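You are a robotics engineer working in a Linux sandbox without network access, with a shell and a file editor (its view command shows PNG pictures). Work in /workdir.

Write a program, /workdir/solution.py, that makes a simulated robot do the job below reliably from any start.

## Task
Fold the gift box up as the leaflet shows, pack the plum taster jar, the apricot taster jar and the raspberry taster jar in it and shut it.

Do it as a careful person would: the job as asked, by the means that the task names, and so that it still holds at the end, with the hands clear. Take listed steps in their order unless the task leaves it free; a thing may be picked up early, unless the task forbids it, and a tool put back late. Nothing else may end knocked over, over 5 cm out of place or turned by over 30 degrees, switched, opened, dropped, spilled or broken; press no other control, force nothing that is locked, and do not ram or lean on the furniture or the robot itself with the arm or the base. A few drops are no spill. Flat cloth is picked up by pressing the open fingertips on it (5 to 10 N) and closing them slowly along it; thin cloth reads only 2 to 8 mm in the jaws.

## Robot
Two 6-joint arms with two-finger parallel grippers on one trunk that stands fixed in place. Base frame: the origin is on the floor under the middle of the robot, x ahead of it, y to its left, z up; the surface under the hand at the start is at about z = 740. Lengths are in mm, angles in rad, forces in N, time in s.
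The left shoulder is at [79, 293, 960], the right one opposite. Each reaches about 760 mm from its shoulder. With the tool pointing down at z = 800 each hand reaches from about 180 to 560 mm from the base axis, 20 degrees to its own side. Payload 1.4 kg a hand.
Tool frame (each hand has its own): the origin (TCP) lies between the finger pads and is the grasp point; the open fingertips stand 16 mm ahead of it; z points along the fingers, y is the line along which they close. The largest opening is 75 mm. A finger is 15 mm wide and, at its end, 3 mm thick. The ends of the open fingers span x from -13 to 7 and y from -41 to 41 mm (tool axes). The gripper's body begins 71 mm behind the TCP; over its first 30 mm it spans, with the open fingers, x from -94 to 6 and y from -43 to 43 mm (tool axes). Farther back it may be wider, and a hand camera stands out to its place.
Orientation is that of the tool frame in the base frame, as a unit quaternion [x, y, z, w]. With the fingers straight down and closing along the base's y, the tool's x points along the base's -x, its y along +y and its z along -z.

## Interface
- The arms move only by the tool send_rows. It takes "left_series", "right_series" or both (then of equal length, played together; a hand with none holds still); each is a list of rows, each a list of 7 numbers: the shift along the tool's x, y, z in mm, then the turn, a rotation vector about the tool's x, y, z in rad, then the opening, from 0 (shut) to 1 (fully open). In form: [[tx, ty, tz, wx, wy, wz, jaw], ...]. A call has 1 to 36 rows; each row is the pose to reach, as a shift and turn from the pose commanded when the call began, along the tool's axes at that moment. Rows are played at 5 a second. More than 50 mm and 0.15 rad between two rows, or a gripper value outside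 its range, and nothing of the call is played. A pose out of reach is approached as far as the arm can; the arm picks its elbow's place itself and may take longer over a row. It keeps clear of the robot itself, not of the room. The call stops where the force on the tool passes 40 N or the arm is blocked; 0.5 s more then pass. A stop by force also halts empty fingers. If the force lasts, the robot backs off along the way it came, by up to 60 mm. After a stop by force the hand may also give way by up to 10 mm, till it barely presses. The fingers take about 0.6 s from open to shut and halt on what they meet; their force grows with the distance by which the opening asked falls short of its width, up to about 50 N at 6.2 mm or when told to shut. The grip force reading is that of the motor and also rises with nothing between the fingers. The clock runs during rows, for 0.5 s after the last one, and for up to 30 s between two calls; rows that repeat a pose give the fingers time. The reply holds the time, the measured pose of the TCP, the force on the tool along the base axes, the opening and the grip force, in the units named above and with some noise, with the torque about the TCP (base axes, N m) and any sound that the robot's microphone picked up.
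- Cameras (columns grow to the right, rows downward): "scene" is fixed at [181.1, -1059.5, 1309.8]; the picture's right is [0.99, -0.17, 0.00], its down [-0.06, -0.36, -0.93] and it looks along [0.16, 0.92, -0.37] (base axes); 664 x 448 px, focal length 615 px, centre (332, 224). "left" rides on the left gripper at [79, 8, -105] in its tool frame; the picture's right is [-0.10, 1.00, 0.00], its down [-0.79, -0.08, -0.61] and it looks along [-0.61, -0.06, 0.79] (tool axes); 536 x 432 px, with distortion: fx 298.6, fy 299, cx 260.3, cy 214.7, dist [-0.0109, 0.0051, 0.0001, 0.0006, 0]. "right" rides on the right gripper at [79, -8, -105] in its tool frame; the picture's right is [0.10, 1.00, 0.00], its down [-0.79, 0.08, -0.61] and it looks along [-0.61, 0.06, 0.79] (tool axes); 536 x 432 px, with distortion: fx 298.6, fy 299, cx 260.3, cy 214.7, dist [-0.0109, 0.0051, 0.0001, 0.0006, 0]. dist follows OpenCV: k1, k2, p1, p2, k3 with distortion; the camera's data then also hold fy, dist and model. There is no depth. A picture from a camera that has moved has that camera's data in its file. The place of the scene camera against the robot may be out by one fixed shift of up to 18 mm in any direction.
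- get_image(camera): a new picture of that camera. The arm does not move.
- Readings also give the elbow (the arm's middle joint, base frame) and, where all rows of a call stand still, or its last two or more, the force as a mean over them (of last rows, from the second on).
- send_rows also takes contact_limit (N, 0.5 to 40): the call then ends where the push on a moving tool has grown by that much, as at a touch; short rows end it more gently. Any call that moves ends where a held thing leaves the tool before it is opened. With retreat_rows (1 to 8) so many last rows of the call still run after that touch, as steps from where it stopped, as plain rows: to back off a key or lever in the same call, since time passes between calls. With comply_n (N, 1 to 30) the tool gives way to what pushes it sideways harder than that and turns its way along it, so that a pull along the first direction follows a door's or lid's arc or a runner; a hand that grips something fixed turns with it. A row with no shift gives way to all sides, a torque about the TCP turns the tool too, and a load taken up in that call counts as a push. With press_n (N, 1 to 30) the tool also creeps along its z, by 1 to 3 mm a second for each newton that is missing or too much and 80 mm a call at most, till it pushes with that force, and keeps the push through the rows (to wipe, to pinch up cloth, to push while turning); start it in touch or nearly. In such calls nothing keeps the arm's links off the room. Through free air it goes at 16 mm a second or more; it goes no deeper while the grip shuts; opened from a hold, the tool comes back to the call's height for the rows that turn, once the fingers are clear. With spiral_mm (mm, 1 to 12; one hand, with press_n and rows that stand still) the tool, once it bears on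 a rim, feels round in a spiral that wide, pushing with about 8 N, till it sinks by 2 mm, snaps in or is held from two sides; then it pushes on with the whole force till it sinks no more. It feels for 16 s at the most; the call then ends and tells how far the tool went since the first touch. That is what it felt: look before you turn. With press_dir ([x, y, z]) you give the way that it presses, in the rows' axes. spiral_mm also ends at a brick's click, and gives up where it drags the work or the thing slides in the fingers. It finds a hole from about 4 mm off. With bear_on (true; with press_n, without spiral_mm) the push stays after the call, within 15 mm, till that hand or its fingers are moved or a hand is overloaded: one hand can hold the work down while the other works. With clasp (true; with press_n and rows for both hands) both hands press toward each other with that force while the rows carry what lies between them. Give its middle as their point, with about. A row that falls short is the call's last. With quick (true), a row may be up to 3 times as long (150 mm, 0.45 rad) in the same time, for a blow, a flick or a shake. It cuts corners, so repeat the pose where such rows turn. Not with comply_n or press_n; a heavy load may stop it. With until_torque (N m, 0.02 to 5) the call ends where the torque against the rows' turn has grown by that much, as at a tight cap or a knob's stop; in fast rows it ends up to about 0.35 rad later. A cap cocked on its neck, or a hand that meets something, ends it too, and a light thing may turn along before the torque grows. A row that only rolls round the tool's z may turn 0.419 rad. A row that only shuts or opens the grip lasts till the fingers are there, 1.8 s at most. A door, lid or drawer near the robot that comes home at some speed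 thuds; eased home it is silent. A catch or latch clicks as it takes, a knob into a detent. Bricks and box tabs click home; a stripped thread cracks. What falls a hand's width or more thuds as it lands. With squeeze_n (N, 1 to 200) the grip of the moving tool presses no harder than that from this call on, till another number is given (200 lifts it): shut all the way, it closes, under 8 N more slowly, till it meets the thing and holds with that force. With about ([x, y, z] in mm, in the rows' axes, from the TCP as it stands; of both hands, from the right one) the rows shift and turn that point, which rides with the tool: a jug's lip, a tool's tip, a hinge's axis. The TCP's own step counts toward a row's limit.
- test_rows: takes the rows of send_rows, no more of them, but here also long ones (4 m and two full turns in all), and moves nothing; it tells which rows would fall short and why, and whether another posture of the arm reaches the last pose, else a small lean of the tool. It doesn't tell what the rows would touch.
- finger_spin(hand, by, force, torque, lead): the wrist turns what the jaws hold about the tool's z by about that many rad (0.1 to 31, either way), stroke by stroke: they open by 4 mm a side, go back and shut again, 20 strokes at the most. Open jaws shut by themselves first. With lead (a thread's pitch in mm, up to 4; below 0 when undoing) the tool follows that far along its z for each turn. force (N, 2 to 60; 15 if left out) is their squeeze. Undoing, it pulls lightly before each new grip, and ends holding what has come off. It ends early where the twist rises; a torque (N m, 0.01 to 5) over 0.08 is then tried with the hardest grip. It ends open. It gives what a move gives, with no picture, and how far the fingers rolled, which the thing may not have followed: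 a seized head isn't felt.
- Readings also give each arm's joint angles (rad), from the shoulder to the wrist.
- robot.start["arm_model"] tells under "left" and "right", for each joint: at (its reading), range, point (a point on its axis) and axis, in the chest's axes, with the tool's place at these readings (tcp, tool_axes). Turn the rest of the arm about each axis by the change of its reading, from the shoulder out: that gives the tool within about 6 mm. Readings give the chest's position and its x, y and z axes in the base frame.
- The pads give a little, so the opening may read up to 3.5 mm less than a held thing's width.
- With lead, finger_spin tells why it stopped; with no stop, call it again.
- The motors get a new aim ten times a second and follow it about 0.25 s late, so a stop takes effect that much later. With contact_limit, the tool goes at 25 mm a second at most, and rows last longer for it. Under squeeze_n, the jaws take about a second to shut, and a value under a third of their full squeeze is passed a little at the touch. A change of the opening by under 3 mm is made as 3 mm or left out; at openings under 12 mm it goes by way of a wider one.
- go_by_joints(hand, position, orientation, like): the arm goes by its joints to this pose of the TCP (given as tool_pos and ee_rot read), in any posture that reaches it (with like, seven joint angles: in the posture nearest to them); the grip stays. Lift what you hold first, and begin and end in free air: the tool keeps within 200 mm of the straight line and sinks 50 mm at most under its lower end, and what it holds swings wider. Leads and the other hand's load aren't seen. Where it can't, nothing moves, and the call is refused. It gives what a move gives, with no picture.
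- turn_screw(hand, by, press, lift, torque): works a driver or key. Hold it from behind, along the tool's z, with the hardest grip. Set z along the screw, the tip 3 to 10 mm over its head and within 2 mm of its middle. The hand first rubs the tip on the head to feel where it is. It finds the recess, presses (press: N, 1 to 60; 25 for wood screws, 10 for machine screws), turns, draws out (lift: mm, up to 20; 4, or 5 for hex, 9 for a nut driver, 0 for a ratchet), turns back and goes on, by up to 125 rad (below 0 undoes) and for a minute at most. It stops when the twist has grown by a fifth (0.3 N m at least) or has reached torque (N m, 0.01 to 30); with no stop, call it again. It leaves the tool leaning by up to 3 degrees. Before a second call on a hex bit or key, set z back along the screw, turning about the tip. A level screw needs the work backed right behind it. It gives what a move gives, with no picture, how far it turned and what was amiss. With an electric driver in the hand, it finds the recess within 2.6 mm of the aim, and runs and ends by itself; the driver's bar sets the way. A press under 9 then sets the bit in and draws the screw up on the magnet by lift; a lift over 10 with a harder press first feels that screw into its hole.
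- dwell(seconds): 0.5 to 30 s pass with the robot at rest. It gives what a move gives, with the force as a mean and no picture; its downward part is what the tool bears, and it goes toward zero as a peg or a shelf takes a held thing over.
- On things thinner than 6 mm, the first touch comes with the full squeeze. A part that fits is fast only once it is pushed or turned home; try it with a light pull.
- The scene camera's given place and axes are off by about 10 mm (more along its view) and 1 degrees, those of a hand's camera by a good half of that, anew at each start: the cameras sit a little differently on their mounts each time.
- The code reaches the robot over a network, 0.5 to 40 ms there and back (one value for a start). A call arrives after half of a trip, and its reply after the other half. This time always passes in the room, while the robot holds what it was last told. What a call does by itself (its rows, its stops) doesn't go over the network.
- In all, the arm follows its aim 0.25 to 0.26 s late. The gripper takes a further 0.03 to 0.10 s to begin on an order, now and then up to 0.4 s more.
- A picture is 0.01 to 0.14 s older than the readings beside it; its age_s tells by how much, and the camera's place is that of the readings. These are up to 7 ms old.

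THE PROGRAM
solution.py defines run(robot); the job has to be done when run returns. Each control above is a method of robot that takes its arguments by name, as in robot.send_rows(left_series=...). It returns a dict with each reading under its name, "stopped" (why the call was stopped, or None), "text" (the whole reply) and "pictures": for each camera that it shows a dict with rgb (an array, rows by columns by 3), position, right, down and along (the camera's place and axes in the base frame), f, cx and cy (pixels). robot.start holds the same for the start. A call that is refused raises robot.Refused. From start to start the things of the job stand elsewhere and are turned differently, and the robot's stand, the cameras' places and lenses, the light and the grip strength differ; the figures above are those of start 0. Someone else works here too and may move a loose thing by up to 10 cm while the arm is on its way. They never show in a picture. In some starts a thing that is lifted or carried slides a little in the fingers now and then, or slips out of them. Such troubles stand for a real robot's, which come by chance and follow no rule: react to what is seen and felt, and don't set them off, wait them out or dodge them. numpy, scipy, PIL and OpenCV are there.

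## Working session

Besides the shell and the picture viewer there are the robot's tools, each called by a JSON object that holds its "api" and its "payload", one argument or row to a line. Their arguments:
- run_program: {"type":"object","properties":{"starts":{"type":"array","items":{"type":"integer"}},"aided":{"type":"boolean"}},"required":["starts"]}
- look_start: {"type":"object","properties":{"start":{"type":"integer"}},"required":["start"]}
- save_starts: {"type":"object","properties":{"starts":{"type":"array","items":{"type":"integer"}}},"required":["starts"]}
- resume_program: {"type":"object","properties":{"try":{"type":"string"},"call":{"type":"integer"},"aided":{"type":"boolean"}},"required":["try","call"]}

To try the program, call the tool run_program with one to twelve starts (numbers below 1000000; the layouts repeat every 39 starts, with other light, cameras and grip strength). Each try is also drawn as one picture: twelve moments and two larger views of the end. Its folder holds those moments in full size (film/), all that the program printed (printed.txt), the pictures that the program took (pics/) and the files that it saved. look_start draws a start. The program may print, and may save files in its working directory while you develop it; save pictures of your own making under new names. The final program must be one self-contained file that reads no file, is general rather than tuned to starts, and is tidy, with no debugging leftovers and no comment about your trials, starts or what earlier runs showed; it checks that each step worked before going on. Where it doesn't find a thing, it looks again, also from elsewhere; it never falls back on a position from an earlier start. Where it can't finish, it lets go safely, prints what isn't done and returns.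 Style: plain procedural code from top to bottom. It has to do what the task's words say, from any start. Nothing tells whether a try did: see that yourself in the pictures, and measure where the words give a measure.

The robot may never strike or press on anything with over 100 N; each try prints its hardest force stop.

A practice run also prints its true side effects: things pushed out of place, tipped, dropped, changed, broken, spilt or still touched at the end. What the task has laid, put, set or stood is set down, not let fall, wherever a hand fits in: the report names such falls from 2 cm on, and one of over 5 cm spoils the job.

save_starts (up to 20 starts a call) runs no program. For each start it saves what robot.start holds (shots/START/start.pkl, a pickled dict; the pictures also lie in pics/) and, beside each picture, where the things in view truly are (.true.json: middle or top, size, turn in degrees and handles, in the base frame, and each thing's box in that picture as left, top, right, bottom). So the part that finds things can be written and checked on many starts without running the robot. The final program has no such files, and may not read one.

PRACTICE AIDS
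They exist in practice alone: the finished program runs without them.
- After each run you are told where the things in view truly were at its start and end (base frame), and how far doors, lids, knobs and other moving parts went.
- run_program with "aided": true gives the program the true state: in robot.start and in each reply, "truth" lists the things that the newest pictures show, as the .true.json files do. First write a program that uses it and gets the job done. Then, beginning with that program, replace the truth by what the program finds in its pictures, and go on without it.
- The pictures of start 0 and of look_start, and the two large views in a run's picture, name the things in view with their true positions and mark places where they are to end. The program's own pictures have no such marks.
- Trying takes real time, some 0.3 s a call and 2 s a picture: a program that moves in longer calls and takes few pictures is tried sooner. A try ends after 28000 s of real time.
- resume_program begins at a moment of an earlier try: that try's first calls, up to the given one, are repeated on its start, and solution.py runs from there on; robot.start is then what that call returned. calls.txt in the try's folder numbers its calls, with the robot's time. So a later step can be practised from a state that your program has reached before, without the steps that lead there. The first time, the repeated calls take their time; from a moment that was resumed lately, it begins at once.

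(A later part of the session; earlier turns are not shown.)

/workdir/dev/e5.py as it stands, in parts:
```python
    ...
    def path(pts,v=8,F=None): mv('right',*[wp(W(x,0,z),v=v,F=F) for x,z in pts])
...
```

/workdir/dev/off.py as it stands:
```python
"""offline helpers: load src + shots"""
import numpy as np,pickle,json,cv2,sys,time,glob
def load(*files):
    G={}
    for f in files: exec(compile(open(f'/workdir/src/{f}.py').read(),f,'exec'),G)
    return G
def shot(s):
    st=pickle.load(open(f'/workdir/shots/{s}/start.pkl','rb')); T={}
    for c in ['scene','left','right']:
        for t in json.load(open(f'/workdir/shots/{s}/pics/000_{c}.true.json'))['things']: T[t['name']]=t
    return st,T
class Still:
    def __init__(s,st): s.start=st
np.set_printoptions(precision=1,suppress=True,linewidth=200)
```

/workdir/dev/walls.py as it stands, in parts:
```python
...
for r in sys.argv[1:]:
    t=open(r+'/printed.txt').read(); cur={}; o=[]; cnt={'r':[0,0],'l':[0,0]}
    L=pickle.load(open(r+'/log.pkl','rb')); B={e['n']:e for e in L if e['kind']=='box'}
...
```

```bash
cd /workdir; cp -r src /tmp/srcnow; tail -42 runs/090_start100/calls.txt | cut -c1-110; cat > dev/packed.py <<'E'
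"""montage: for each start of a run, the last survey before the lid is taken, and the last picture"""
import sys,glob,cv2,numpy as np,os,re
tiles=[]
for d in sorted(glob.glob(f'runs/{sys.argv[1]}_*')):
    fs=sorted(glob.glob(d+'/pics/*_scene.png')); n=int(os.path.basename(fs[-2])[:3])
    a=cv2.imread(f'{d}/pics/{n+1:03d}_left.png')[:300,90:450]; b=cv2.imread(fs[-1])[150:350,210:450]
    t=np.vstack([cv2.resize(a,(240,200)),b[30:170]]); cv2.putText(t,d.split('start')[1],(4,18),0,.6,(255,255,255),2); tiles.append(t)
while len(tiles)%6: tiles.append(tiles[0]*0)
cv2.imwrite('/tmp/a.jpg',np.vstack([np.hstack(tiles[i:i+6]) for i in range(0,len(tiles),6)]))
E
python3 dev/packed.py 090
```

```text
393 806.7 s send_rows
394 809.5 s send_rows
395 809.5 s get_image
396 809.5 s get_image
397 809.6 s get_image
398 812.6 s send_rows
399 819.3 s send_rows
400 825.3 s send_rows
401 828.0 s send_rows
402 830.8 s send_rows
403 836.3 s send_rows
404 839.1 s send_rows
405 839.1 s get_image
406 839.2 s get_image
407 839.2 s get_image
408 842.2 s send_rows
409 847.2 s send_rows
410 849.9 s send_rows
411 853.3 s send_rows
412 858.6 s send_rows
413 860.0 s send_rows
414 864.5 s send_rows
415 866.9 s send_rows
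416 868.2 s send_rows
417 869.8 s send_rows
418 871.5 s send_rows
419 873.0 s send_rows
420 873.1 s get_image
421 874.8 s send_rows
422 874.8 s get_image
423 876.5 s send_rows
424 876.5 s get_image
425 877.9 s send_rows
426 878.0 s get_image
427 879.8 s send_rows
428 882.3 s send_rows
429 887.3 s send_rows
430 890.0 s send_rows
431 890.1 s get_image
432 890.1 s get_image
433 890.1 s get_image
434 893.1 s send_rows
```

View /tmp/a.jpg

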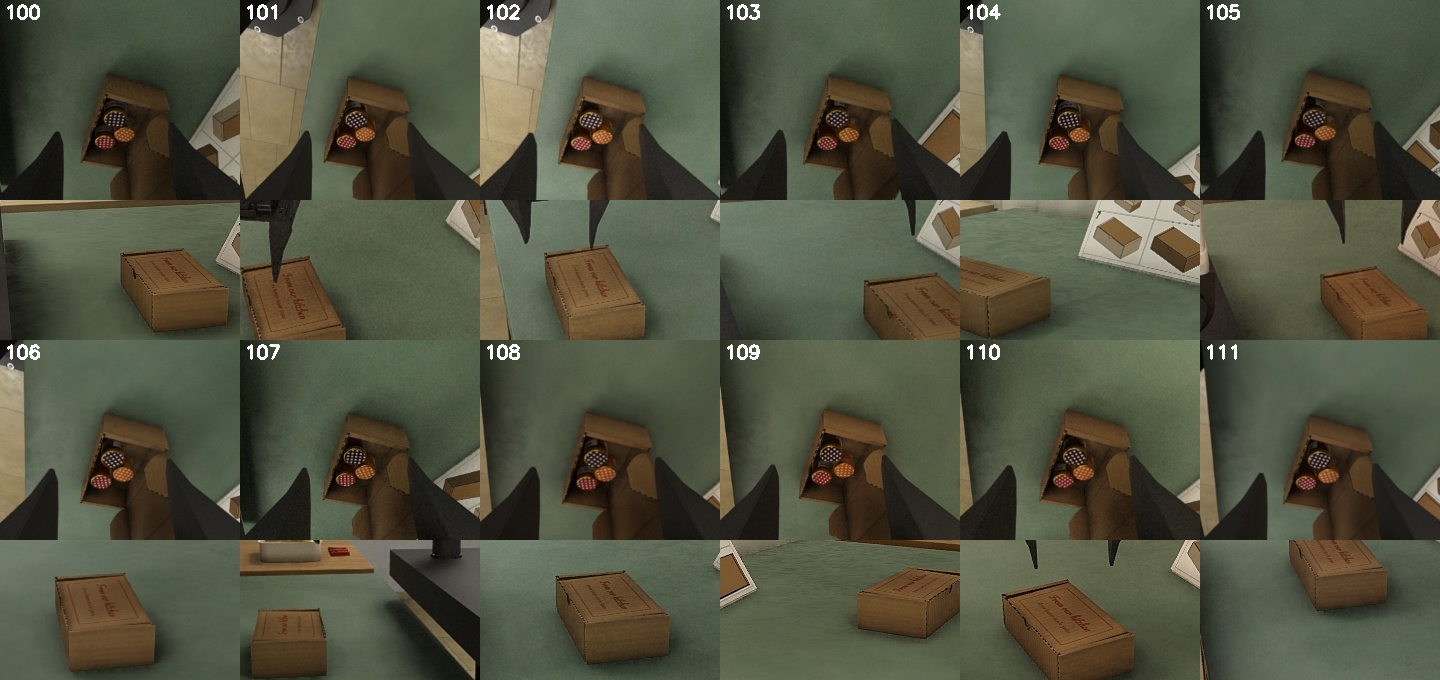

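View /workdir/runs/090_start108/film.png

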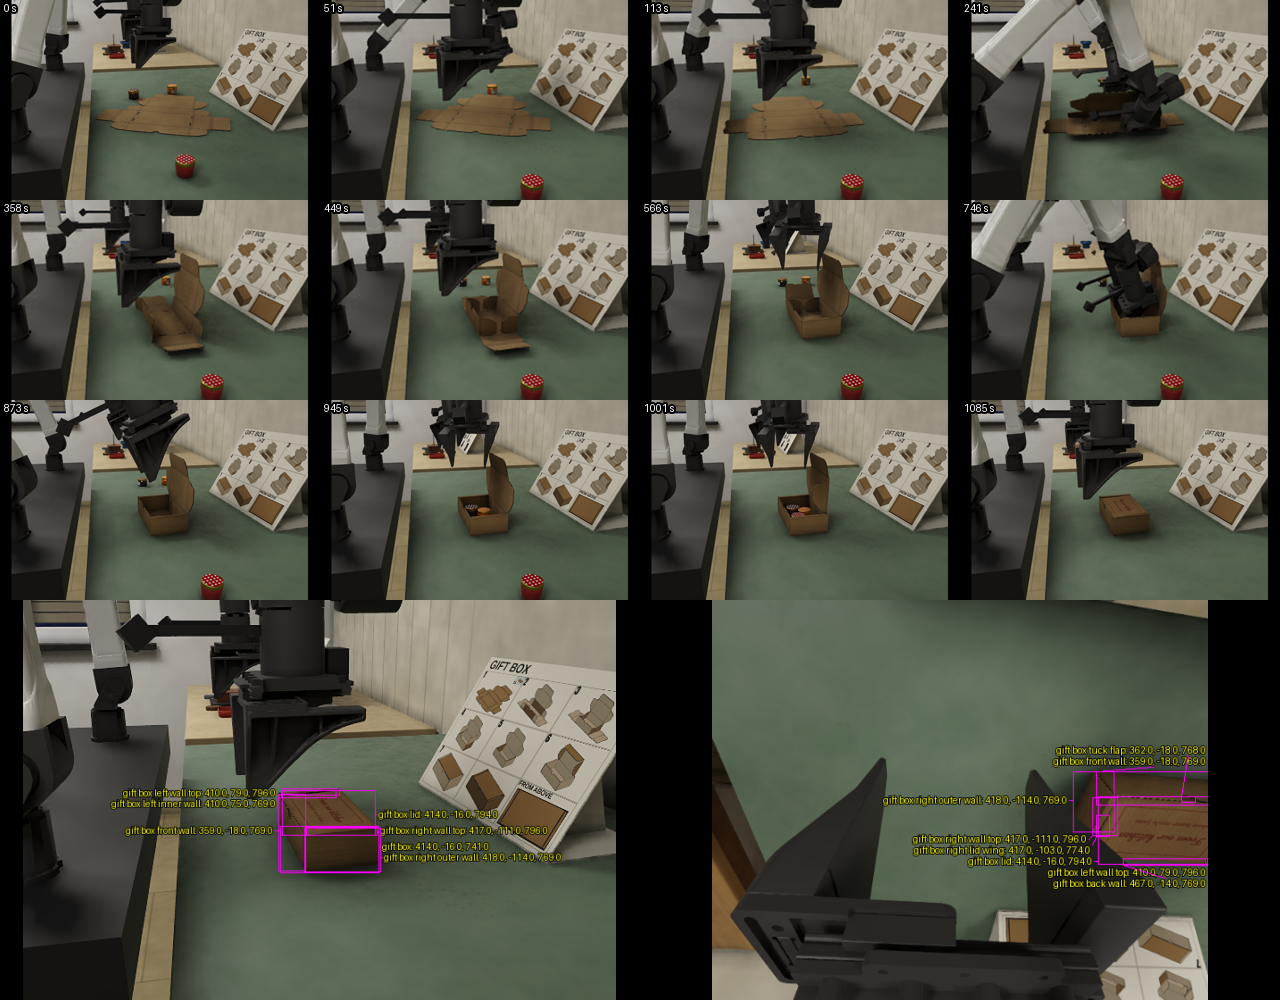

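```bash
cd /workdir; grep -h "carried" runs/07[369]_*/printed.txt runs/08[0189]_*/printed.txt | wc -l; grep -H "carried\|   !" runs/07[369]_*/printed.txt runs/08[0189]_*/printed.txt | grep -v "carried . tip[^ ]* [^ ]* [^ ]* err[^ ]* [^ ]* [^ ]* op4[0-4]" | cut -c6-250 | sed 's/printed.txt//' | head -70
```

```text
459
073_start7/:#33 carried r tip[350 127 52] err[0 0 0] op0 STOP row 5 (right hand): the held thing left the tool; the commanded pose 
079_start18/:#291 carried l tip[-411 36 52] err[0 0 0] op0 STOP row 5 (left hand): the held thing left the tool; the commanded pose i
079_start21/:#20 carried r tip[293 114 58] err[0 0 0] op22 STOP row 7 (right hand): the held thing left the tool; the commanded pose 
079_start26/:#366 carried r tip[293 2 53] err[0 0 0] op12 STOP row 5 (right hand): the held thing left the tool; the commanded pose 
080_start0/:#307 carried l tip[-239 -16 55] err[0 0 0] op12 STOP row 6 (left hand): the held thing left the tool; the commanded pose i
080_start32/:#336 carried r tip[269 -27 55] err[0 0 0] op0 STOP row 5 (right hand): the held thing left the tool; the commanded pose 
080_start32/:#374 carried r tip[219 -21 55] err[0 0 0] op12 STOP row 7 (right hand): the held thing left the tool; the commanded pose 
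080_start34/:#20 carried l tip[-263 42 52] err[0 0 0] op0 STOP row 5 (left hand): the held thing left the tool; the commanded pose i
088_start39/:#358 carried r tip[239 -10 54] err[0 0 0] op0 STOP row 6 (right hand): the held thing left the tool; the commanded pose 
```

```bash
cd /workdir; for d in runs/090_*; do echo $d $(wc -l < $d/calls.txt) $(grep -c go_by_joints $d/calls.txt); done; cat sm.py; cat dev/moved.py
```

```text
runs/090_start100 434 4
runs/090_start101 404 4
runs/090_start102 420 4
runs/090_start103 403 2
runs/090_start104 411 4
runs/090_start105 425 2
runs/090_start106 433 6
runs/090_start107 400 2
runs/090_start108 540 8
runs/090_start109 444 8
runs/090_start110 436 4
runs/090_start111 442 2
"""sm.py RUN [-v]: short per-start summary"""
import sys,glob,re
for d in sorted(glob.glob(f'/workdir/runs/{sys.argv[1]}_*')+glob.glob(f'/workdir/runs/{sys.argv[1]}'),key=lambda d:int(d.split('start')[-1])):
    L=[l.rstrip() for l in open(d+'/printed.txt') if l.strip()]; out=[]; state={}; odd=[]; last=''
    for l in L:
        for k,v in re.findall(r'(\w+)=(\[[^\]]*\](?:t\d+)?|-?[\d.]+)',l): state[k]=v
        m=re.match(r'#(\d+) (.*)',l)
        if not m: odd.append(l[:150]); continue
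        n,t=m.groups()
        if t[:3]=='===': out.append(f"|{t.split()[1][:9]}#{n}")
        elif t[:1]=='>': out.append(''.join(w[:1]+''.join(p[0] for p in w.split('_')[1:]) for w in re.sub(r' \w+=.*| STOP.*| SHORT.*| SOUND.*','',t[2:]).split()))
        elif t[:6]=='picked': out.append('P'+t[7]+('' if re.search(r'op4\d',t) else '!'))
        elif t[:4]=='HALT': out.append('HALT')
        if t.strip()[:1]=='!': odd.append(f"#{n} "+re.sub(r'.*(STOP|SHORT)',r'\1',t)[:110])
        elif 'GROSS' in t and '-v' in sys.argv: odd.append(f"#{n} "+t.split('|')[0][:100])
        if 'SOUND' in t and 'click' not in t and t.split('SOUND')[1]!=last: odd.append(f"#{n} SOUND"+t.split('SOUND')[1][:60]); last=t.split('SOUND')[1]
    print('==',d.split('/')[-1],' '.join(out))
    for o in odd[:8]+odd[8:][-2:]: print('    ',o)
    print('     end',' '.join(f"{k}={v}" for k,v in state.items() if k in('t','real','box','front','back','lid','tuck','lo','ro','lw','rw','pjar','ajar','rjar') or k=='tilt' and v!='0'))
exec(open('/workdir/dev/off.py').read())
import zlib
G=load('a_geom','b_move','c_see'); S=G['S']; V=G['V']; rng=np.random.default_rng(1)
for d in sorted(glob.glob('/workdir/runs/076_*'))[:8]:
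    L=pickle.load(open(d+'/log.pkl','rb')); ST=pickle.load(open(d+'/states.pkl','rb'))
    E=[e for e in L if e['kind']=='box']
    for e in [E[i] for i in rng.choice(len(E),4)]:
        k=min(ST,key=lambda k:abs(k-e['n'])+100*(k<11)); S.update(pickle.loads(zlib.decompress(ST[k]))[0])
        views=[dict(G['colours'](v['rgb']),**v) for v in e['views']]; a=rng.uniform(0,6.3); dx=np.r_[100*np.cos(a),100*np.sin(a),rng.uniform(-25,25)]; s=''
        for rnd in (0,1):
            S.update(pickle.loads(pickle.dumps(e['S']))); S['x'][:3]+=dx; t=time.time()
            if rnd: G['search_round'](views)
            t=time.time()-t; h=G['find_box'](views,e['expected']); er=S['x']-e['after']; s+=f" {h} {er[:3]} f{np.abs(er[3:19]).max():.0f} t{t:.0f}"
            if np.abs(er[:3]).max()<5: break
        print(d[-7:],e['n'],s)
```

```bash
cd /workdir; python3 sm.py 088 | grep -v "^     end" | sed 's/|find_ever#0 //; s/|clear_the#[0-9]*//' | cut -c1-330; python3 sm.py 089 | grep -v "^     end" | sed 's/|find_ever#0 //; s/|clear_the#[0-9]*//' | cut -c1-330
```

```text
== 088_start39  Pl Pl Pr |place_bla#54 d d |raise_lon#73 pl pr llr fbwr ffwl |centre_bo#149 cbr |fold_ears#158 pl pr lfse rfse dwir |fold_side#211 rrs rrs rlwt lrs lrs llwt |pack_jars#291 cbl pl Pl pl Pl r Pl pr Pr pr Pr |fold_wing#386 fwhr fwhl |shut_box#406 slr
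     #358 STOP row 6 (right hand): the held thing left the tool; the commanded pose
     The box is folded, packed and shut.
== 088_start40  Pr Pl |place_bla#41 d d |raise_lon#61 pr pl lll fbwl ffwr |centre_bo#137 cbl |fold_ears#146 pl pr lfse rfse dwir |fold_side#199 rrs rrs rlwt lrs lrs llwt |pack_jars#280 cbl pl Pl pl Pl r Pl pr Pr |fold_wing#355 fwhr fwhl |shut_box#375 slr
     The box is folded, packed and shut.
== 088_start41  Pr Pl Pl |place_bla#54 d d d |raise_lon#85 pr pr pl lll fbwl ffwr |centre_bo#171 cbl |fold_ears#180 pl pr lfse rfse dwir |fold_side#233 rrs rrs rlwt lrs lrs llwt |pack_jars#307 cbl pl Pl pl Pl! pr Pr
     Not done: packing the jars, folding the lid's wings, shutting the lid
== 088_start43  Pl Pl Pr |place_bla#54 d d |raise_lon#74 pr pl lll fbwl ffwr |centre_bo#150 cbl |fold_ears#159 pl pr lfse rfse dwir |fold_side#212 rrs rrs rlwt lrs lrs llwt |pack_jars#289 cbr pl Pl pl Pl r Pl pr Pr |fold_wing#364 fwhr fwhl |shut_box#384 slr
     The box is folded, packed and shut.
== 088_start45  Pr Pl Pl |place_bla#54 d d d |raise_lon#82 pl pl pr llr fbwr ffwl |centre_bo#168 cbr |fold_ears#177 pl pr lfse rfse dwir |fold_side#230 rrs rrs rlwt lrs lrs llwt |pack_jars#310 cbl pl Pl pl Pl pr Pr |fold_wing#373 fwhr fwhl |shut_box#393 slr
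     The box is folded, packed and shut.
== 088_start48  Pl Pr Pl |place_bla#54 d d d |raise_lon#85 pr pl lll fbwl ffwr |centre_bo#161 cbl |fold_ears#170 pl pr lfse rfse dwir |fold_side#223 rrs rrs rlwt lrs lrs llwt |pack_jars#309 cbl pl Pl pl Pl pr Pr |fold_wing#372 fwhr fwhl |shut_box#392 slr
     The box is folded, packed and shut.
== 088_start49  Pl Pr Pl |place_bla#58 d d |raise_lon#77 pl pr llr fbwr ffwl |centre_bo#153 cbr |fold_ears#162 pl pr pr lfse rfse dwir dwir |fold_side#242 rrs rrs rlwt lrs lrs llwt |pack_jars#327 pl Pl pl Pl pr Pr |fold_wing#405 fwhr fwhl |shut_box#425 slr
     The box is folded, packed and shut.
== 088_start50  Pl Pr Pl |place_bla#66 d d d |raise_lon#97 pl pr llr fbwr ffwl |centre_bo#173 cbr |fold_ears#182 pl pr lfse rfse dwir |fold_side#235 rrs rrs rlwt lrs lrs llwt |pack_jars#312 cbl pl Pl pl Pl pr Pr |fold_wing#379 fwhr fwhl |shut_box#399 slr
     The box is folded, packed and shut.
== 088_start51  Pl Pl Pr |place_bla#54 d d |raise_lon#75 pl pl pr llr fbwr ffwl |centre_bo#161 cbr |fold_ears#170 pl pr lfse rfse dwir |fold_side#223 rrs rrs rlwt lrs lrs llwt |pack_jars#300 cbr pl Pl pl Pl pr Pr |fold_wing#363 fwhr fwhl |shut_box#383 slr
     The box is folded, packed and shut.
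== 088_start53  Pr Pl! Pl |place_bla#52 d d |raise_lon#74 pr pl lll fbwl ffwr |centre_bo#150 cbl cbl |fold_ears#168 pl HALT pr lfse rfse dwir |fold_side#227 rrs rrs rlwt lrs lrs llwt |pack_jars#304 pl Pl pl Pl pr Pr |fold_wing#358 fwhr fwhl |shut_box#378 slr
     #172 STOP row 19 (left hand): the force on the tool passed its limit at 40 N (t
     The box is folded, packed and shut.
== 088_start58  Pl Pr Pl |place_bla#54 d d d |raise_lon#84 pl pr llr fbwr ffwl |centre_bo#160 cbr |fold_ears#169 pl pr lfse rfse dwir |fold_side#222 rrs rrs rlwt lrs lrs llwt |pack_jars#299 cbl pl Pl pl Pl pr Pr |fold_wing#362 fwhr fwhl |shut_box#382 slr
     The box is folded, packed and shut.
== 088_start64  Pl Pr Pl |place_bla#54 d d |raise_lon#73 pl pr pr llr fbwr ffwl |centre_bo#159 cbr |fold_ears#168 pl pr lfse rfse dwir dwir |fold_side#232 rrs rrs rlwt lrs lrs llwt |pack_jars#309 cbl pl Pl pl Pl pr Pr |fold_wing#372 fwhr fwhl |shut_box#392 slr
     The box is folded, packed and shut.
== 089_start41  Pr Pl Pl |place_bla#54 d d d |raise_lon#83 pr pr pl lll fbwl ffwr |centre_bo#169 cbl |fold_ears#178 pl pr lfse rfse dwir |fold_side#234 rrs rrs rlwt lrs lrs llwt |pack_jars#316 cbl pl Pl pl Pl pr Pr |fold_wing#379 fwhr fwhl |shut_box#399 slr
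     The box is folded, packed and shut.
== 089_start54  Pl Pr Pl |place_bla#54 d d d |raise_lon#84 pl pr llr fbwr ffwl |centre_bo#160 cbr cbr |fold_ears#178 pl pr lfse rfse dwir |fold_side#234 rrs rrs rlwt lrs lrs llwt |pack_jars#316 pl Pl! pl Pl r Pl pl Pl pr Pr |fold_wing#398 fwhr fwhl |shut_box#418 slr
     #56 STOP row 18 (left hand): the force on the tool passed its limit at 40 N (t
     The box is folded, packed and shut.
== 089_start55  Pl Pr Pl |place_bla#54 d d d |raise_lon#83 pr pr pl lll fbwl ffwr |centre_bo#169 cbl |fold_ears#178 pl pr lfse rfse dwir dwir |fold_side#242 rrs rrs rlwt lrs lrs llwt |pack_jars#322 cbl pl Pl pl Pl pr Pr! pr Pr |fold_wing#401 fwhr fwhl |shut_box#421 slr
     The box is folded, packed and shut.
== 089_start57  Pl Pl |place_bla#41 d d |raise_lon#60 pr pl lll fbwl ffwr |centre_bo#136 cbl cbl |fold_ears#154 pl pr lfse rfse dwir |fold_side#207 rrs rrs rlwt lrs lrs llwt |pack_jars#281 pl Pl r Pl pl Pl pr Pr |fold_wing#347 fwhr fwhl |shut_box#367 slr
     The box is folded, packed and shut.
== 089_start59  Pl Pl |place_bla#45 d d d |raise_lon#75 pl pl pr llr fbwr ffwl |centre_bo#161 cbr |fold_ears#170 pl pr lfse rfse dwir |fold_side#223 rrs rrs rlwt lrs lrs llwt |pack_jars#297 cbr pl Pl pl Pl pr Pr |fold_wing#360 fwhr fwhl |shut_box#380 slr
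     The box is folded, packed and shut.
== 089_start60  Pr Pl Pl! Pl! Pl! Pl! Pl! Pl!
     Not done: finding the three jars and setting them aside, placing the blank, raising the front and back walls, turning the box, folding the ears in, ro
== 089_start62  Pl Pr Pl |place_bla#54 d d |raise_lon#71 pl pl pr llr fbwr ffwl |centre_bo#157 cbr |fold_ears#166 pl pr lfse rfse dwir |fold_side#219 rrs rrs rlwt lrs lrs llwt |pack_jars#299 cbl pl Pl r Pl pl Pl pr Pr |fold_wing#374 fwhr fwhl |shut_box#394 slr
     The box is folded, packed and shut.
== 089_start63  Pr Pl Pl |place_bla#54 d d |raise_lon#73 pl pr llr fbwr ffwl |centre_bo#149 cbr |fold_ears#158 pl pr lfse rfse dwir |fold_side#214 rrs rrs rlwt lrs lrs llwt |pack_jars#302 pl Pl pl Pl pr Pr |fold_wing#356 fwhr fwhl |shut_box#376 slr
     The box is folded, packed and shut.
== 089_start65  Pr Pl Pl |place_bla#54 d d |raise_lon#72 pl pl pr llr fbwr ffwl |centre_bo#158 cbr |fold_ears#167 pl pr lfse rfse dwir |fold_side#224 rrs rrs rlwt lrs lrs llwt |pack_jars#301 pl Pl pl Pl pr Pr |fold_wing#355 fwhr fwhl |shut_box#375 slr
     The box is folded, packed and shut.
== 089_start66  Pl Pr Pl |place_bla#54 d d |raise_lon#73 pr pl lll fbwl ffwr |centre_bo#149 cbl cbl |fold_ears#167 pl pr lfse rfse dwir |fold_side#220 rrs rrs rlwt lrs lrs llwt |pack_jars#303 pl Pl r Pl pl Pl pr Pr |fold_wing#369 fwhr fwhl |shut_box#389 slr
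     The box is folded, packed and shut.
== 089_start67  Pl Pl Pr |place_bla#54 d d d |raise_lon#85 pl pr llr fbwr ffwl |centre_bo#161 cbr |fold_ears#170 pl pr lfse rfse dwir dwir |fold_side#237 rrs rrs rlwt lrs lrs HALT lrs llwt |pack_jars#330 pl Pl pl Pl pr Pr |fold_wing#384 fwhr fwhl |shut_box#404 slr
     #290 STOP row 9 (left hand): the force on the tool passed its limit at 40 N (th
     The box is folded, packed and shut.
== 089_start69  Pl Pr Pl |place_bla#54 d d |raise_lon#76 pr pl lll fbwl ffwr |centre_bo#152 cbl |fold_ears#161 pl pr lfse rfse dwir |fold_side#214 rrs rrs rlwt lrs lrs llwt |pack_jars#288 cbr pl Pl pl Pl pr Pr |fold_wing#355 fwhr fwhl |shut_box#375 slr
     The box is folded, packed and shut.
```

```bash
cd /workdir; for d in runs/08[89]_*; do echo "${d#runs/} $(grep 'packed \[' $d/printed.txt | sed 's/.*packed //; s/ box=.*//; s/ [par]jar=.*//; s/[()]//g; s/\], /] /g; s/, / /g' | tr -d '[]' | tr '\n' '|')"; done | cut -c1-260; sed -n '/=== pack_jars/,/=== fold_wings/p' runs/089_start54/printed.txt | cut -c1-200
```

```text
088_start39 0 17 -2. 14|-38 -22 -38. -28 0 17 -2. 14|-38 -22 -39. -21 0 17 -1. 14|-38 -22 -39. -21 0 17 -1. 15|38 -22 40. -22 -38 -22 -39. -21 0 17 -1. 15|
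088_start40 0 17 -1. 14|0 17 0. 14 -38 -22 -40. -28|0 17 -1. 14 -38 -22 -39. -25|0 17 -1. 14 38 -22 37. -22 -38 -22 -39. -25|
088_start41 0 17 2. 17|0 17 2. 17|38 -22 36. -21 0 17 3. 17|
088_start43 0 17 -1. 12|0 17 2. 14 -38 -22 -40. -27|0 17 2. 14 -38 -22 -41. -23|0 17 1. 14 38 -22 37. -26 -38 -22 -39. -24|
088_start45 0 17 0. 19|0 17 -1. 18 -38 -22 -38. -26|0 17 0. 18 38 -22 36. -23 -38 -22 -37. -26|
088_start48 0 17 2. 13|0 17 2. 13 -38 -22 -36. -23|0 17 3. 12 38 -22 37. -23 -38 -22 -36. -23|
088_start49 0 17 0. 20|0 17 0. 19 -38 -22 -36. -23|38 -22 34. -21 0 17 0. 19 -38 -22 -35. -24|
088_start50 0 17 -1. 17|0 17 -1. 18 -38 -22 -36. -25|0 17 -1. 17 38 -22 33. -24 -38 -22 -36. -25|
088_start51 0 17 2. 12|-38 -22 -38. -24 0 17 3. 11|-38 -22 -37. -24 38 -22 38. -22 0 17 0. 13|
088_start53 0 17 2. 10|0 17 5. 11 -38 -22 -35. -25|0 17 2. 16 38 -22 37. -22 -38 -22 -34. -26|
088_start58 0 17 1. 12|0 17 1. 12 -38 -22 -36. -26|0 17 1. 13 38 -22 40. -23 -38 -22 -35. -26|
088_start64 0 17 -3. 21|0 17 -3. 21 -38 -22 -41. -23|38 -22 38. -21 0 17 -3. 21 -38 -22 -41. -23|
089_start41 -38 -22 -33. -26|-38 -22 -33. -26 0 17 2. 16|-38 -22 -32. -26 38 -22 36. -22 0 17 2. 16|
089_start54 |-38 -22 -38. -27|-38 -22 -40. -23|-38 -22 -40. -23 0 17 -1. 17|-38 -22 -40. -23 38 -22 37. -24 0 17 -1. 17|
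089_start55 -38 -22 -36. -24|-38 -22 -36. -24 0 17 1. 9|-38 -22 -36. -24 0 17 1. 9|-38 -22 -36. -24 38 -22 32. -15 0 17 -7. 16|
089_start57 -38 -22 -39. -27|-38 -22 -39. -23|-38 -22 -39. -22 0 17 1. 17|-38 -22 -38. -23 38 -22 33. -22 0 17 1. 17|
089_start59 -38 -22 -37. -19|-38 -22 -36. -19 0 17 2. 17|38 -22 36. -23 -38 -22 -36. -19 0 17 2. 17|
089_start60 
089_start62 -38 -22 -35. -27|-38 -22 -37. -22|-38 -22 -37. -22 0 17 4. 17|-38 -22 -37. -22 38 -22 34. -24 0 17 4. 17|
089_start63 -38 -22 -37. -25|-38 -22 -37. -24 0 17 3. 15|-38 -22 -37. -24 38 -22 40. -23 0 17 2. 15|
089_start65 -38 -22 -38. -23|-38 -22 -38. -23 0 17 1. 16|-38 -22 -37. -23 38 -22 38. -24 0 17 1. 16|
089_start66 -38 -22 -38. -27|-38 -22 -39. -24|-38 -22 -39. -23 0 17 0. 13|38 -22 34. -22 -38 -22 -39. -23 0 17 1. 13|
089_start67 -38 -22 -39. -23|-38 -22 -39. -22 0 17 0. 18|-38 -22 -38. -23 38 -22 39. -24 0 17 0. 18|
089_start69 -38 -22 -39. -24|-38 -22 -37. -25 0 17 -1. 17|38 -22 34. -24 -38 -22 -37. -25 0 17 0. 17|
#316 === pack_jars t=669 real=996
#320 jars [540 420]e4 [425 425]e4 [425 -425]e11
#321 > pack l 
#323 jar [538 426 740] [540 420 740]
#325 picked l tip[-443 136 37] err[-1 3 2] op0 pjar=[538 490 758]
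#331 seen 870 de[2.4 -2.5 0.2] |
#332 packed []
#336 jars [540 495]e5 [425 425]e4 [425 -425]e11
#337 > pack l 
#339 jar [539 497 740] [540 495 740]
#341 picked l tip[-514 140 36] err[-1 3 1] op42 pjar=[538 492 759]
#342 carried l tip[-38 -23 39] err[0 -1 3] op42 pjar=[396 12 763]t4
#344 open l tip[-39 -22 36] err[-1 0 0] op51 pjar=[396 11 761]
#349 seen 865 de[2.4 -2.4 0.2] | pjar=[395 13 761]
#350 packed [((-38, -22), ([-38., -27]))]
#350 > reseat 
#353 picked l tip[-35 -25 41] err[3 2 1] op42 lid=-1 pjar=[396 11 761]
#356 open l tip[-39 -23 35] err[-1 -1 -1] op51 pjar=[399 13 761]
#361 seen 870 de[2.5 -2.5 0.2] | pjar=[398 14 761]
#362 packed [((-38, -22), ([-40., -23]))]
#366 jars [425 425]e4 [425 -425]e11
#367 > pack l 
#369 jar [423 427 740] [425 425 740]
#371 picked l tip[-449 18 35] err[1 0 0] op42 ajar=[422 423 759]
#372 carried l tip[0 19 39] err[0 2 3] op42 ajar=[441 -21 762]t1
#374 open l tip[-2 18 37] err[-2 1 1] op51 ajar=[442 -21 761]
#379 seen 864 de[2.4 -2.6 0.2] |
#380 packed [((-38, -22), ([-40., -23])), ((0, 17), ([-1., 17]))]
#384 jars [425 -425]e11
#385 > pack r 
#387 jar [419 -423 740] [425 -425 740]
#389 picked r tip[398 -32 35] err[1 2 0] op42 rjar=[417 -417 759]
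#390 carried r tip[38 -23 38] err[0 -1 2] op42 rjar=[406 -59 762]t3
#392 open r tip[39 -22 37] err[1 0 1] op51 rjar=[406 -58 761]
#397 seen 870 de[2.5 -2.6 0.2] | rjar=[405 -58 761]
#398 packed [((-38, -22), ([-40., -23])), ((38, -22), ([37., -24])), ((0, 17), ([-1., 17]))]
#398 === fold_wings t=795 real=1160
```

```bash
cd /workdir; ./mk2 dbg; df -h /workdir | tail -1
```

```text
/dev/vda        252G   18G   64G  23% /
```

{"api": "run_program", "payload": {
  "starts": [112,113,114,115,116,117,118,119,120,121,122,123],
  "aided": true
}}

```text
start 112: the program ran to its end; ended at 880 s after 427 calls; force stops 0; side effects: none; picture: runs/091_start112/film.png
truly, at the start (base frame, mm): gift box middle [370.0, 187.0, 741.0], turned -87.0 degrees; plum taster jar middle [364.0, 439.0, 758.0], turned -83.0 degrees; gift box inside top [374.0, 188.0, 743.0], turned -87.0 degrees; apricot taster jar middle [486.0, 360.0, 758.0], turned -28.0 degrees; raspberry taster jar middle [434.0, -131.0, 758.0], turned -72.0 degrees; gift box left inner wall middle [361.0, 374.0, 741.0], turned to 0.0 degrees (shut 90.0, open 0.0); gift box right front ear middle [295.0, 65.0, 741.0], turned to -0.0 degrees (shut 90.0, open 0.0); gift box left wall top middle [363.0, 344.0, 741.0], turned to 0.0 degrees (shut 90.0, open 0.0); gift box right inner wall middle [378.0, 0.0, 741.0], turned to 0.0 degrees (shut 90.0, open 0.0); gift box right wall top middle [377.0, 31.0, 741.0], turned to 0.0 degrees (shut 90.0, open 0.0); gift box left front ear middle [284.0, 302.0, 741.0], turned to -0.0 degrees (shut 90.0, open 0.0); gift box left outer wall middle [364.0, 313.0, 741.0], turned to -0.0 degrees (shut 90.0, open 0.0); gift box right outer wall middle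 [376.0, 62.0, 741.0], turned to -0.0 degrees (shut 90.0, open 0.0); gift box left back ear middle [444.0, 310.0, 741.0], turned to 0.0 degrees (shut 90.0, open 0.0); gift box right back ear middle [455.0, 73.0, 741.0], turned to 0.0 degrees (shut 90.0, open 0.0); gift box front wall middle [289.0, 184.0, 741.0], turned to 0.0 degrees (shut 90.0, open 0.0)
truly, at the end (base frame, mm): gift box right wall top middle [417.0, -110.0, 796.0], turned to 93.1 degrees (shut 90.0, open 0.0); gift box right outer wall middle [417.0, -114.0, 769.0], turned to 89.5 degrees (shut 90.0, open 0.0); gift box right inner wall middle [417.0, -106.0, 769.0], turned to 86.1 degrees (shut 90.0, open 0.0); gift box right lid wing middle [417.0, -102.0, 774.0], turned to 90.0 degrees (shut 90.0, open 0.0); gift box left wall top middle [413.0, 80.0, 796.0], turned to 93.9 degrees (shut 90.0, open 0.0); gift box left outer wall middle [413.0, 83.0, 769.0], turned to 89.5 degrees (shut 90.0, open 0.0); gift box left lid wing middle [413.0, 72.0, 774.0], turned to 90.1 degrees (shut 90.0, open 0.0); gift box front wall middle [360.0, -16.0, 769.0], turned to 89.1 degrees (shut 90.0, open 0.0); gift box tuck flap middle [363.0, -16.0, 768.0], turned to 88.4 degrees (shut 90.0, open 0.0); gift box lid middle [415.0, -15.0, 794.0], turned to 91.2 degrees (shut 90.0, open 0.0); gift box back wall middle [468.0, -14.0, 769.0], turned to 91.4 degrees (shut 90.0, open 0.0)
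truly, parts that move: gift box left inner wall turns from 90 (shut) to 0 (open) degrees: 0 at the start, -0.2 to 105.5 on the way, 85.3 at the end; gift box right front ear turns from 90 (shut) to 0 (open) degrees: -0 at the start, -43.5 to 168.7 on the way, 89.5 at the end; gift box left wall top turns from 90 (shut) to 0 (open) degrees: 0 at the start, 0 to 99.1 on the way, 93.9 at the end; gift box right inner wall turns from 90 (shut) to 0 (open) degrees: 0 at the start, -0.2 to 110.9 on the way, 86.1 at the end; gift box right wall top turns from 90 (shut) to 0 (open) degrees: 0 at the start, -0.6 to 95 on the way, 93.1 at the end; gift box left front ear turns from 90 (shut) to 0 (open) degrees: -0 at the start, -43.5 to 170 on the way, 89.5 at the end; gift box left outer wall turns from 90 (shut) to 0 (open) degrees: -0 at the start, -0.1 to 90.4 on the way, 89.5 at the end; gift box right outer wall turns from 90 (shut) to 0 (open) degrees: -0 at the start, -0.2 to 90.9 on the way, 89.5 at the end

start 113: the program ran to its end; ended at 839 s after 408 calls; force stops 0; side effects: none; picture: runs/091_start113/film.png
truly, at the start (base frame, mm): gift box middle [475.0, -43.0, 741.0], turned 123.0 degrees; plum taster jar middle [412.0, 280.0, 758.0], turned 123.0 degrees; gift box inside top [472.0, -45.0, 743.0], turned 123.0 degrees; apricot taster jar middle [545.0, 277.0, 758.0], turned 175.0 degrees; raspberry taster jar middle [400.0, -353.0, 758.0], turned 153.0 degrees; gift box right inner wall middle [374.0, 114.0, 741.0], turned to 0.0 degrees (shut 90.0, open 0.0); gift box right wall top middle [390.0, 89.0, 741.0], turned to 0.0 degrees (shut 90.0, open 0.0); gift box lid middle [339.0, -130.0, 741.0], turned to -0.0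 degrees (shut 90.0, open 0.0); gift box tuck flap middle [275.0, -172.0, 741.0], turned to -0.0 degrees (shut 90.0, open 0.0); gift box right outer wall middle [407.0, 63.0, 741.0], turned to -0.0 degrees (shut 90.0, open 0.0); gift box right lid wing middle [280.0, -41.0, 741.0], turned to 0.0 degrees (shut 90.0, open 0.0); gift box right front ear middle [478.0, 100.0, 741.0], turned to -0.0 degrees (shut 90.0, open 0.0); gift box back wall middle [406.0, -87.0, 741.0], turned to -0.0 degrees (shut 90.0, open 0.0); gift box left lid wing middle [396.0, -221.0, 741.0], turned to 0.0 degrees (shut 90.0, open 0.0); gift box right back ear middle [343.0, 13.0, 741.0], turned to 0.0 degrees (shut 90.0, open 0.0); gift box left back ear middle [472.0, -186.0, 741.0], turned to 0.0 degrees (shut 90.0, open 0.0)
truly, at the end (base frame, mm): gift box right wall top middle [415.0, -111.0, 796.0], turned to 94.3 degrees (shut 90.0, open 0.0); gift box right outer wall middle [415.0, -114.0, 769.0], turned to 89.5 degrees (shut 90.0, open 0.0); gift box right inner wall middle [415.0, -107.0, 769.0], turned to 84.9 degrees (shut 90.0, open 0.0); gift box right lid wing middle [415.0, -103.0, 774.0], turned to 89.8 degrees (shut 90.0, open 0.0); gift box left wall top middle [417.0, 80.0, 796.0], turned to 93.9 degrees (shut 90.0, open 0.0); gift box left outer wall middle [417.0, 83.0, 769.0], turned to 89.5 degrees (shut 90.0, open 0.0); gift box left inner wall middle [417.0, 76.0, 769.0], turned to 85.3 degrees (shut 90.0, open 0.0); gift box left lid wing middle [417.0, 71.0, 774.0], turned to 89.8 degrees (shut 90.0, open 0.0); gift box front wall middle [361.0, -15.0, 769.0], turned to 89.1 degrees (shut 90.0, open 0.0); gift box tuck flap middle [364.0, -15.0, 768.0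], turned to 88.5 degrees (shut 90.0, open 0.0); gift box lid middle [416.0, -16.0, 794.0], turned to 91.0 degrees (shut 90.0, open 0.0); gift box back wall middle [469.0, -16.0, 769.0], turned to 91.3 degrees (shut 90.0, open 0.0)
truly, parts that move: gift box right inner wall turns from 90 (shut) to 0 (open) degrees: 0 at the start, 0 to 111.2 on the way, 84.9 at the end; gift box right wall top turns from 90 (shut) to 0 (open) degrees: 0 at the start, -0.1 to 95 on the way, 94.3 at the end; gift box lid turns from 90 (shut) to 0 (open) degrees: -0 at the start, -5.7 to 91.2 on the way, 91 at the end; gift box tuck flap turns from 90 (shut) to 0 (open) degrees: -0 at the start, -0 to 132.3 on the way, 88.5 at the end; gift box right outer wall turns from 90 (shut) to 0 (open) degrees: -0 at the start, -0.1 to 90.7 on the way, 89.5 at the end; gift box right lid wing turns from 90 (shut) to 0 (open) degrees: 0 at the start, -1.1 to 172 on the way, 89.8 at the end; gift box right front ear turns from 90 (shut) to 0 (open) degrees: -0 at the start, -73.8 to 167.9 on the way, 89.5 at the end; gift box back wall turns from 90 (shut) to 0 (open) degrees: -0 at the start, -0 to 149.7 on the way, 91.3 at the end

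start 114: the program ran to its end; ended at 908 s after 443 calls; force stops 0; side effects: none; picture: runs/091_start114/film.png
truly, at the start (base frame, mm): gift box middle [497.0, 71.0, 741.0], turned -179.0 degrees; plum taster jar middle [380.0, 319.0, 758.0], turned -141.0 degrees; gift box inside top [497.0, 67.0, 743.0], turned -179.0 degrees; apricot taster jar middle [540.0, 273.0, 758.0], turned 61.0 degrees; raspberry taster jar middle [374.0, -215.0, 758.0], turned -77.0 degrees; gift box right back ear middle [380.0, -10.0, 741.0], turned to 0.0 degrees (shut 90.0, open 0.0); gift box right inner wall middle [310.0, 69.0, 741.0], turned to -0.0 degrees (shut 90.0, open 0.0); gift box right lid wing middle [392.0, -92.0, 741.0], turned to 0.0 degrees (shut 90.0, open 0.0); gift box right front ear middle [378.0, 150.0, 741.0], turned to -0.0 degrees (shut 90.0, open 0.0); gift box right wall top middle [340.0, 70.0, 741.0], turned to -0.0 degrees (shut 90.0, open 0.0); gift box right outer wall middle [371.0, 70.0, 741.0], turned to -0.0 degrees (shut 90.0, open 0.0); gift box front wall middle [496.0, 153.0, 741.0], turned to 0.0 degrees (shut 90.0, open 0.0); gift box back wall middle [498.0, -10.0, 741.0], turned to -0.0 degrees (shut 90.0, open 0.0); gift box lid middle [499.0, -90.0, 741.0], turned to -0.0 degrees (shut 90.0, open 0.0); gift box tuck flap middle [500.0, -166.0, 741.0], turned to -0.0 degrees (shut 90.0, open 0.0); gift box left front ear middle [615.0, 153.0, 741.0], turned to -0.0 degrees (shut 90.0, open 0.0)
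truly, at the end (base frame, mm): gift box right wall top middle [423.0, -106.0, 796.0], turned to 93.7 degrees (shut 90.0, open 0.0); gift box right outer wall middle [423.0, -109.0, 769.0], turned to 89.5 degrees (shut 90.0, open 0.0); gift box right inner wall middle [423.0, -102.0, 769.0], turned to 85.5 degrees (shut 90.0, open 0.0); gift box right lid wing middle [423.0, -98.0, 774.0], turned to 89.7 degrees (shut 90.0, open 0.0); gift box left wall top middle [420.0, 85.0, 796.0], turned to 94.4 degrees (shut 90.0, open 0.0); gift box left outer wall middle [420.0, 88.0, 769.0], turned to 89.5 degrees (shut 90.0, open 0.0); gift box left lid wing middle [420.0, 77.0, 774.0], turned to 89.7 degrees (shut 90.0, open 0.0); gift box front wall middle [367.0, -12.0, 769.0], turned to 89.2 degrees (shut 90.0, open 0.0); gift box tuck flap middle [370.0, -11.0, 768.0], turned to 88.3 degrees (shut 90.0, open 0.0); gift box lid middle [422.0, -11.0, 794.0], turned to 91.2 degrees (shut 90.0, open 0.0); gift box back wall middle [475.0, -10.0, 769.0], turned to 91.3 degrees (shut 90.0, open 0.0)
truly, parts that move: gift box right back ear turns from 90 (shut) to 0 (open) degrees: 0 at the start, -27.4 to 163.7 on the way, 89.5 at the end; gift box right inner wall turns from 90 (shut) to 0 (open) degrees: -0 at the start, -0 to 110.8 on the way, 85.5 at the end; gift box right lid wing turns from 90 (shut) to 0 (open) degrees: 0 at the start, -4.7 to 172 on the way, 89.7 at the end; gift box right front ear turns from 90 (shut) to 0 (open) degrees: -0 at the start, -35.3 to 171.9 on the way, 89.5 at the end; gift box right wall top turns from 90 (shut) to 0 (open) degrees: -0 at the start, -0 to 95 on the way, 93.7 at the end; gift box right outer wall turns from 90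 (shut) to 0 (open) degrees: -0 at the start, -0.1 to 90.8 on the way, 89.5 at the end; gift box front wall turns from 90 (shut) to 0 (open) degrees: 0 at the start, 0 to 151 on the way, 89.2 at the end; gift box back wall turns from 90 (shut) to 0 (open) degrees: -0 at the start, -0 to 149.1 on the way, 91.3 at the end

start 115: the program ran to its end; ended at 863 s after 421 calls; force stops 1, the hardest at 40 N; side effects: none; picture: runs/091_start115/film.png
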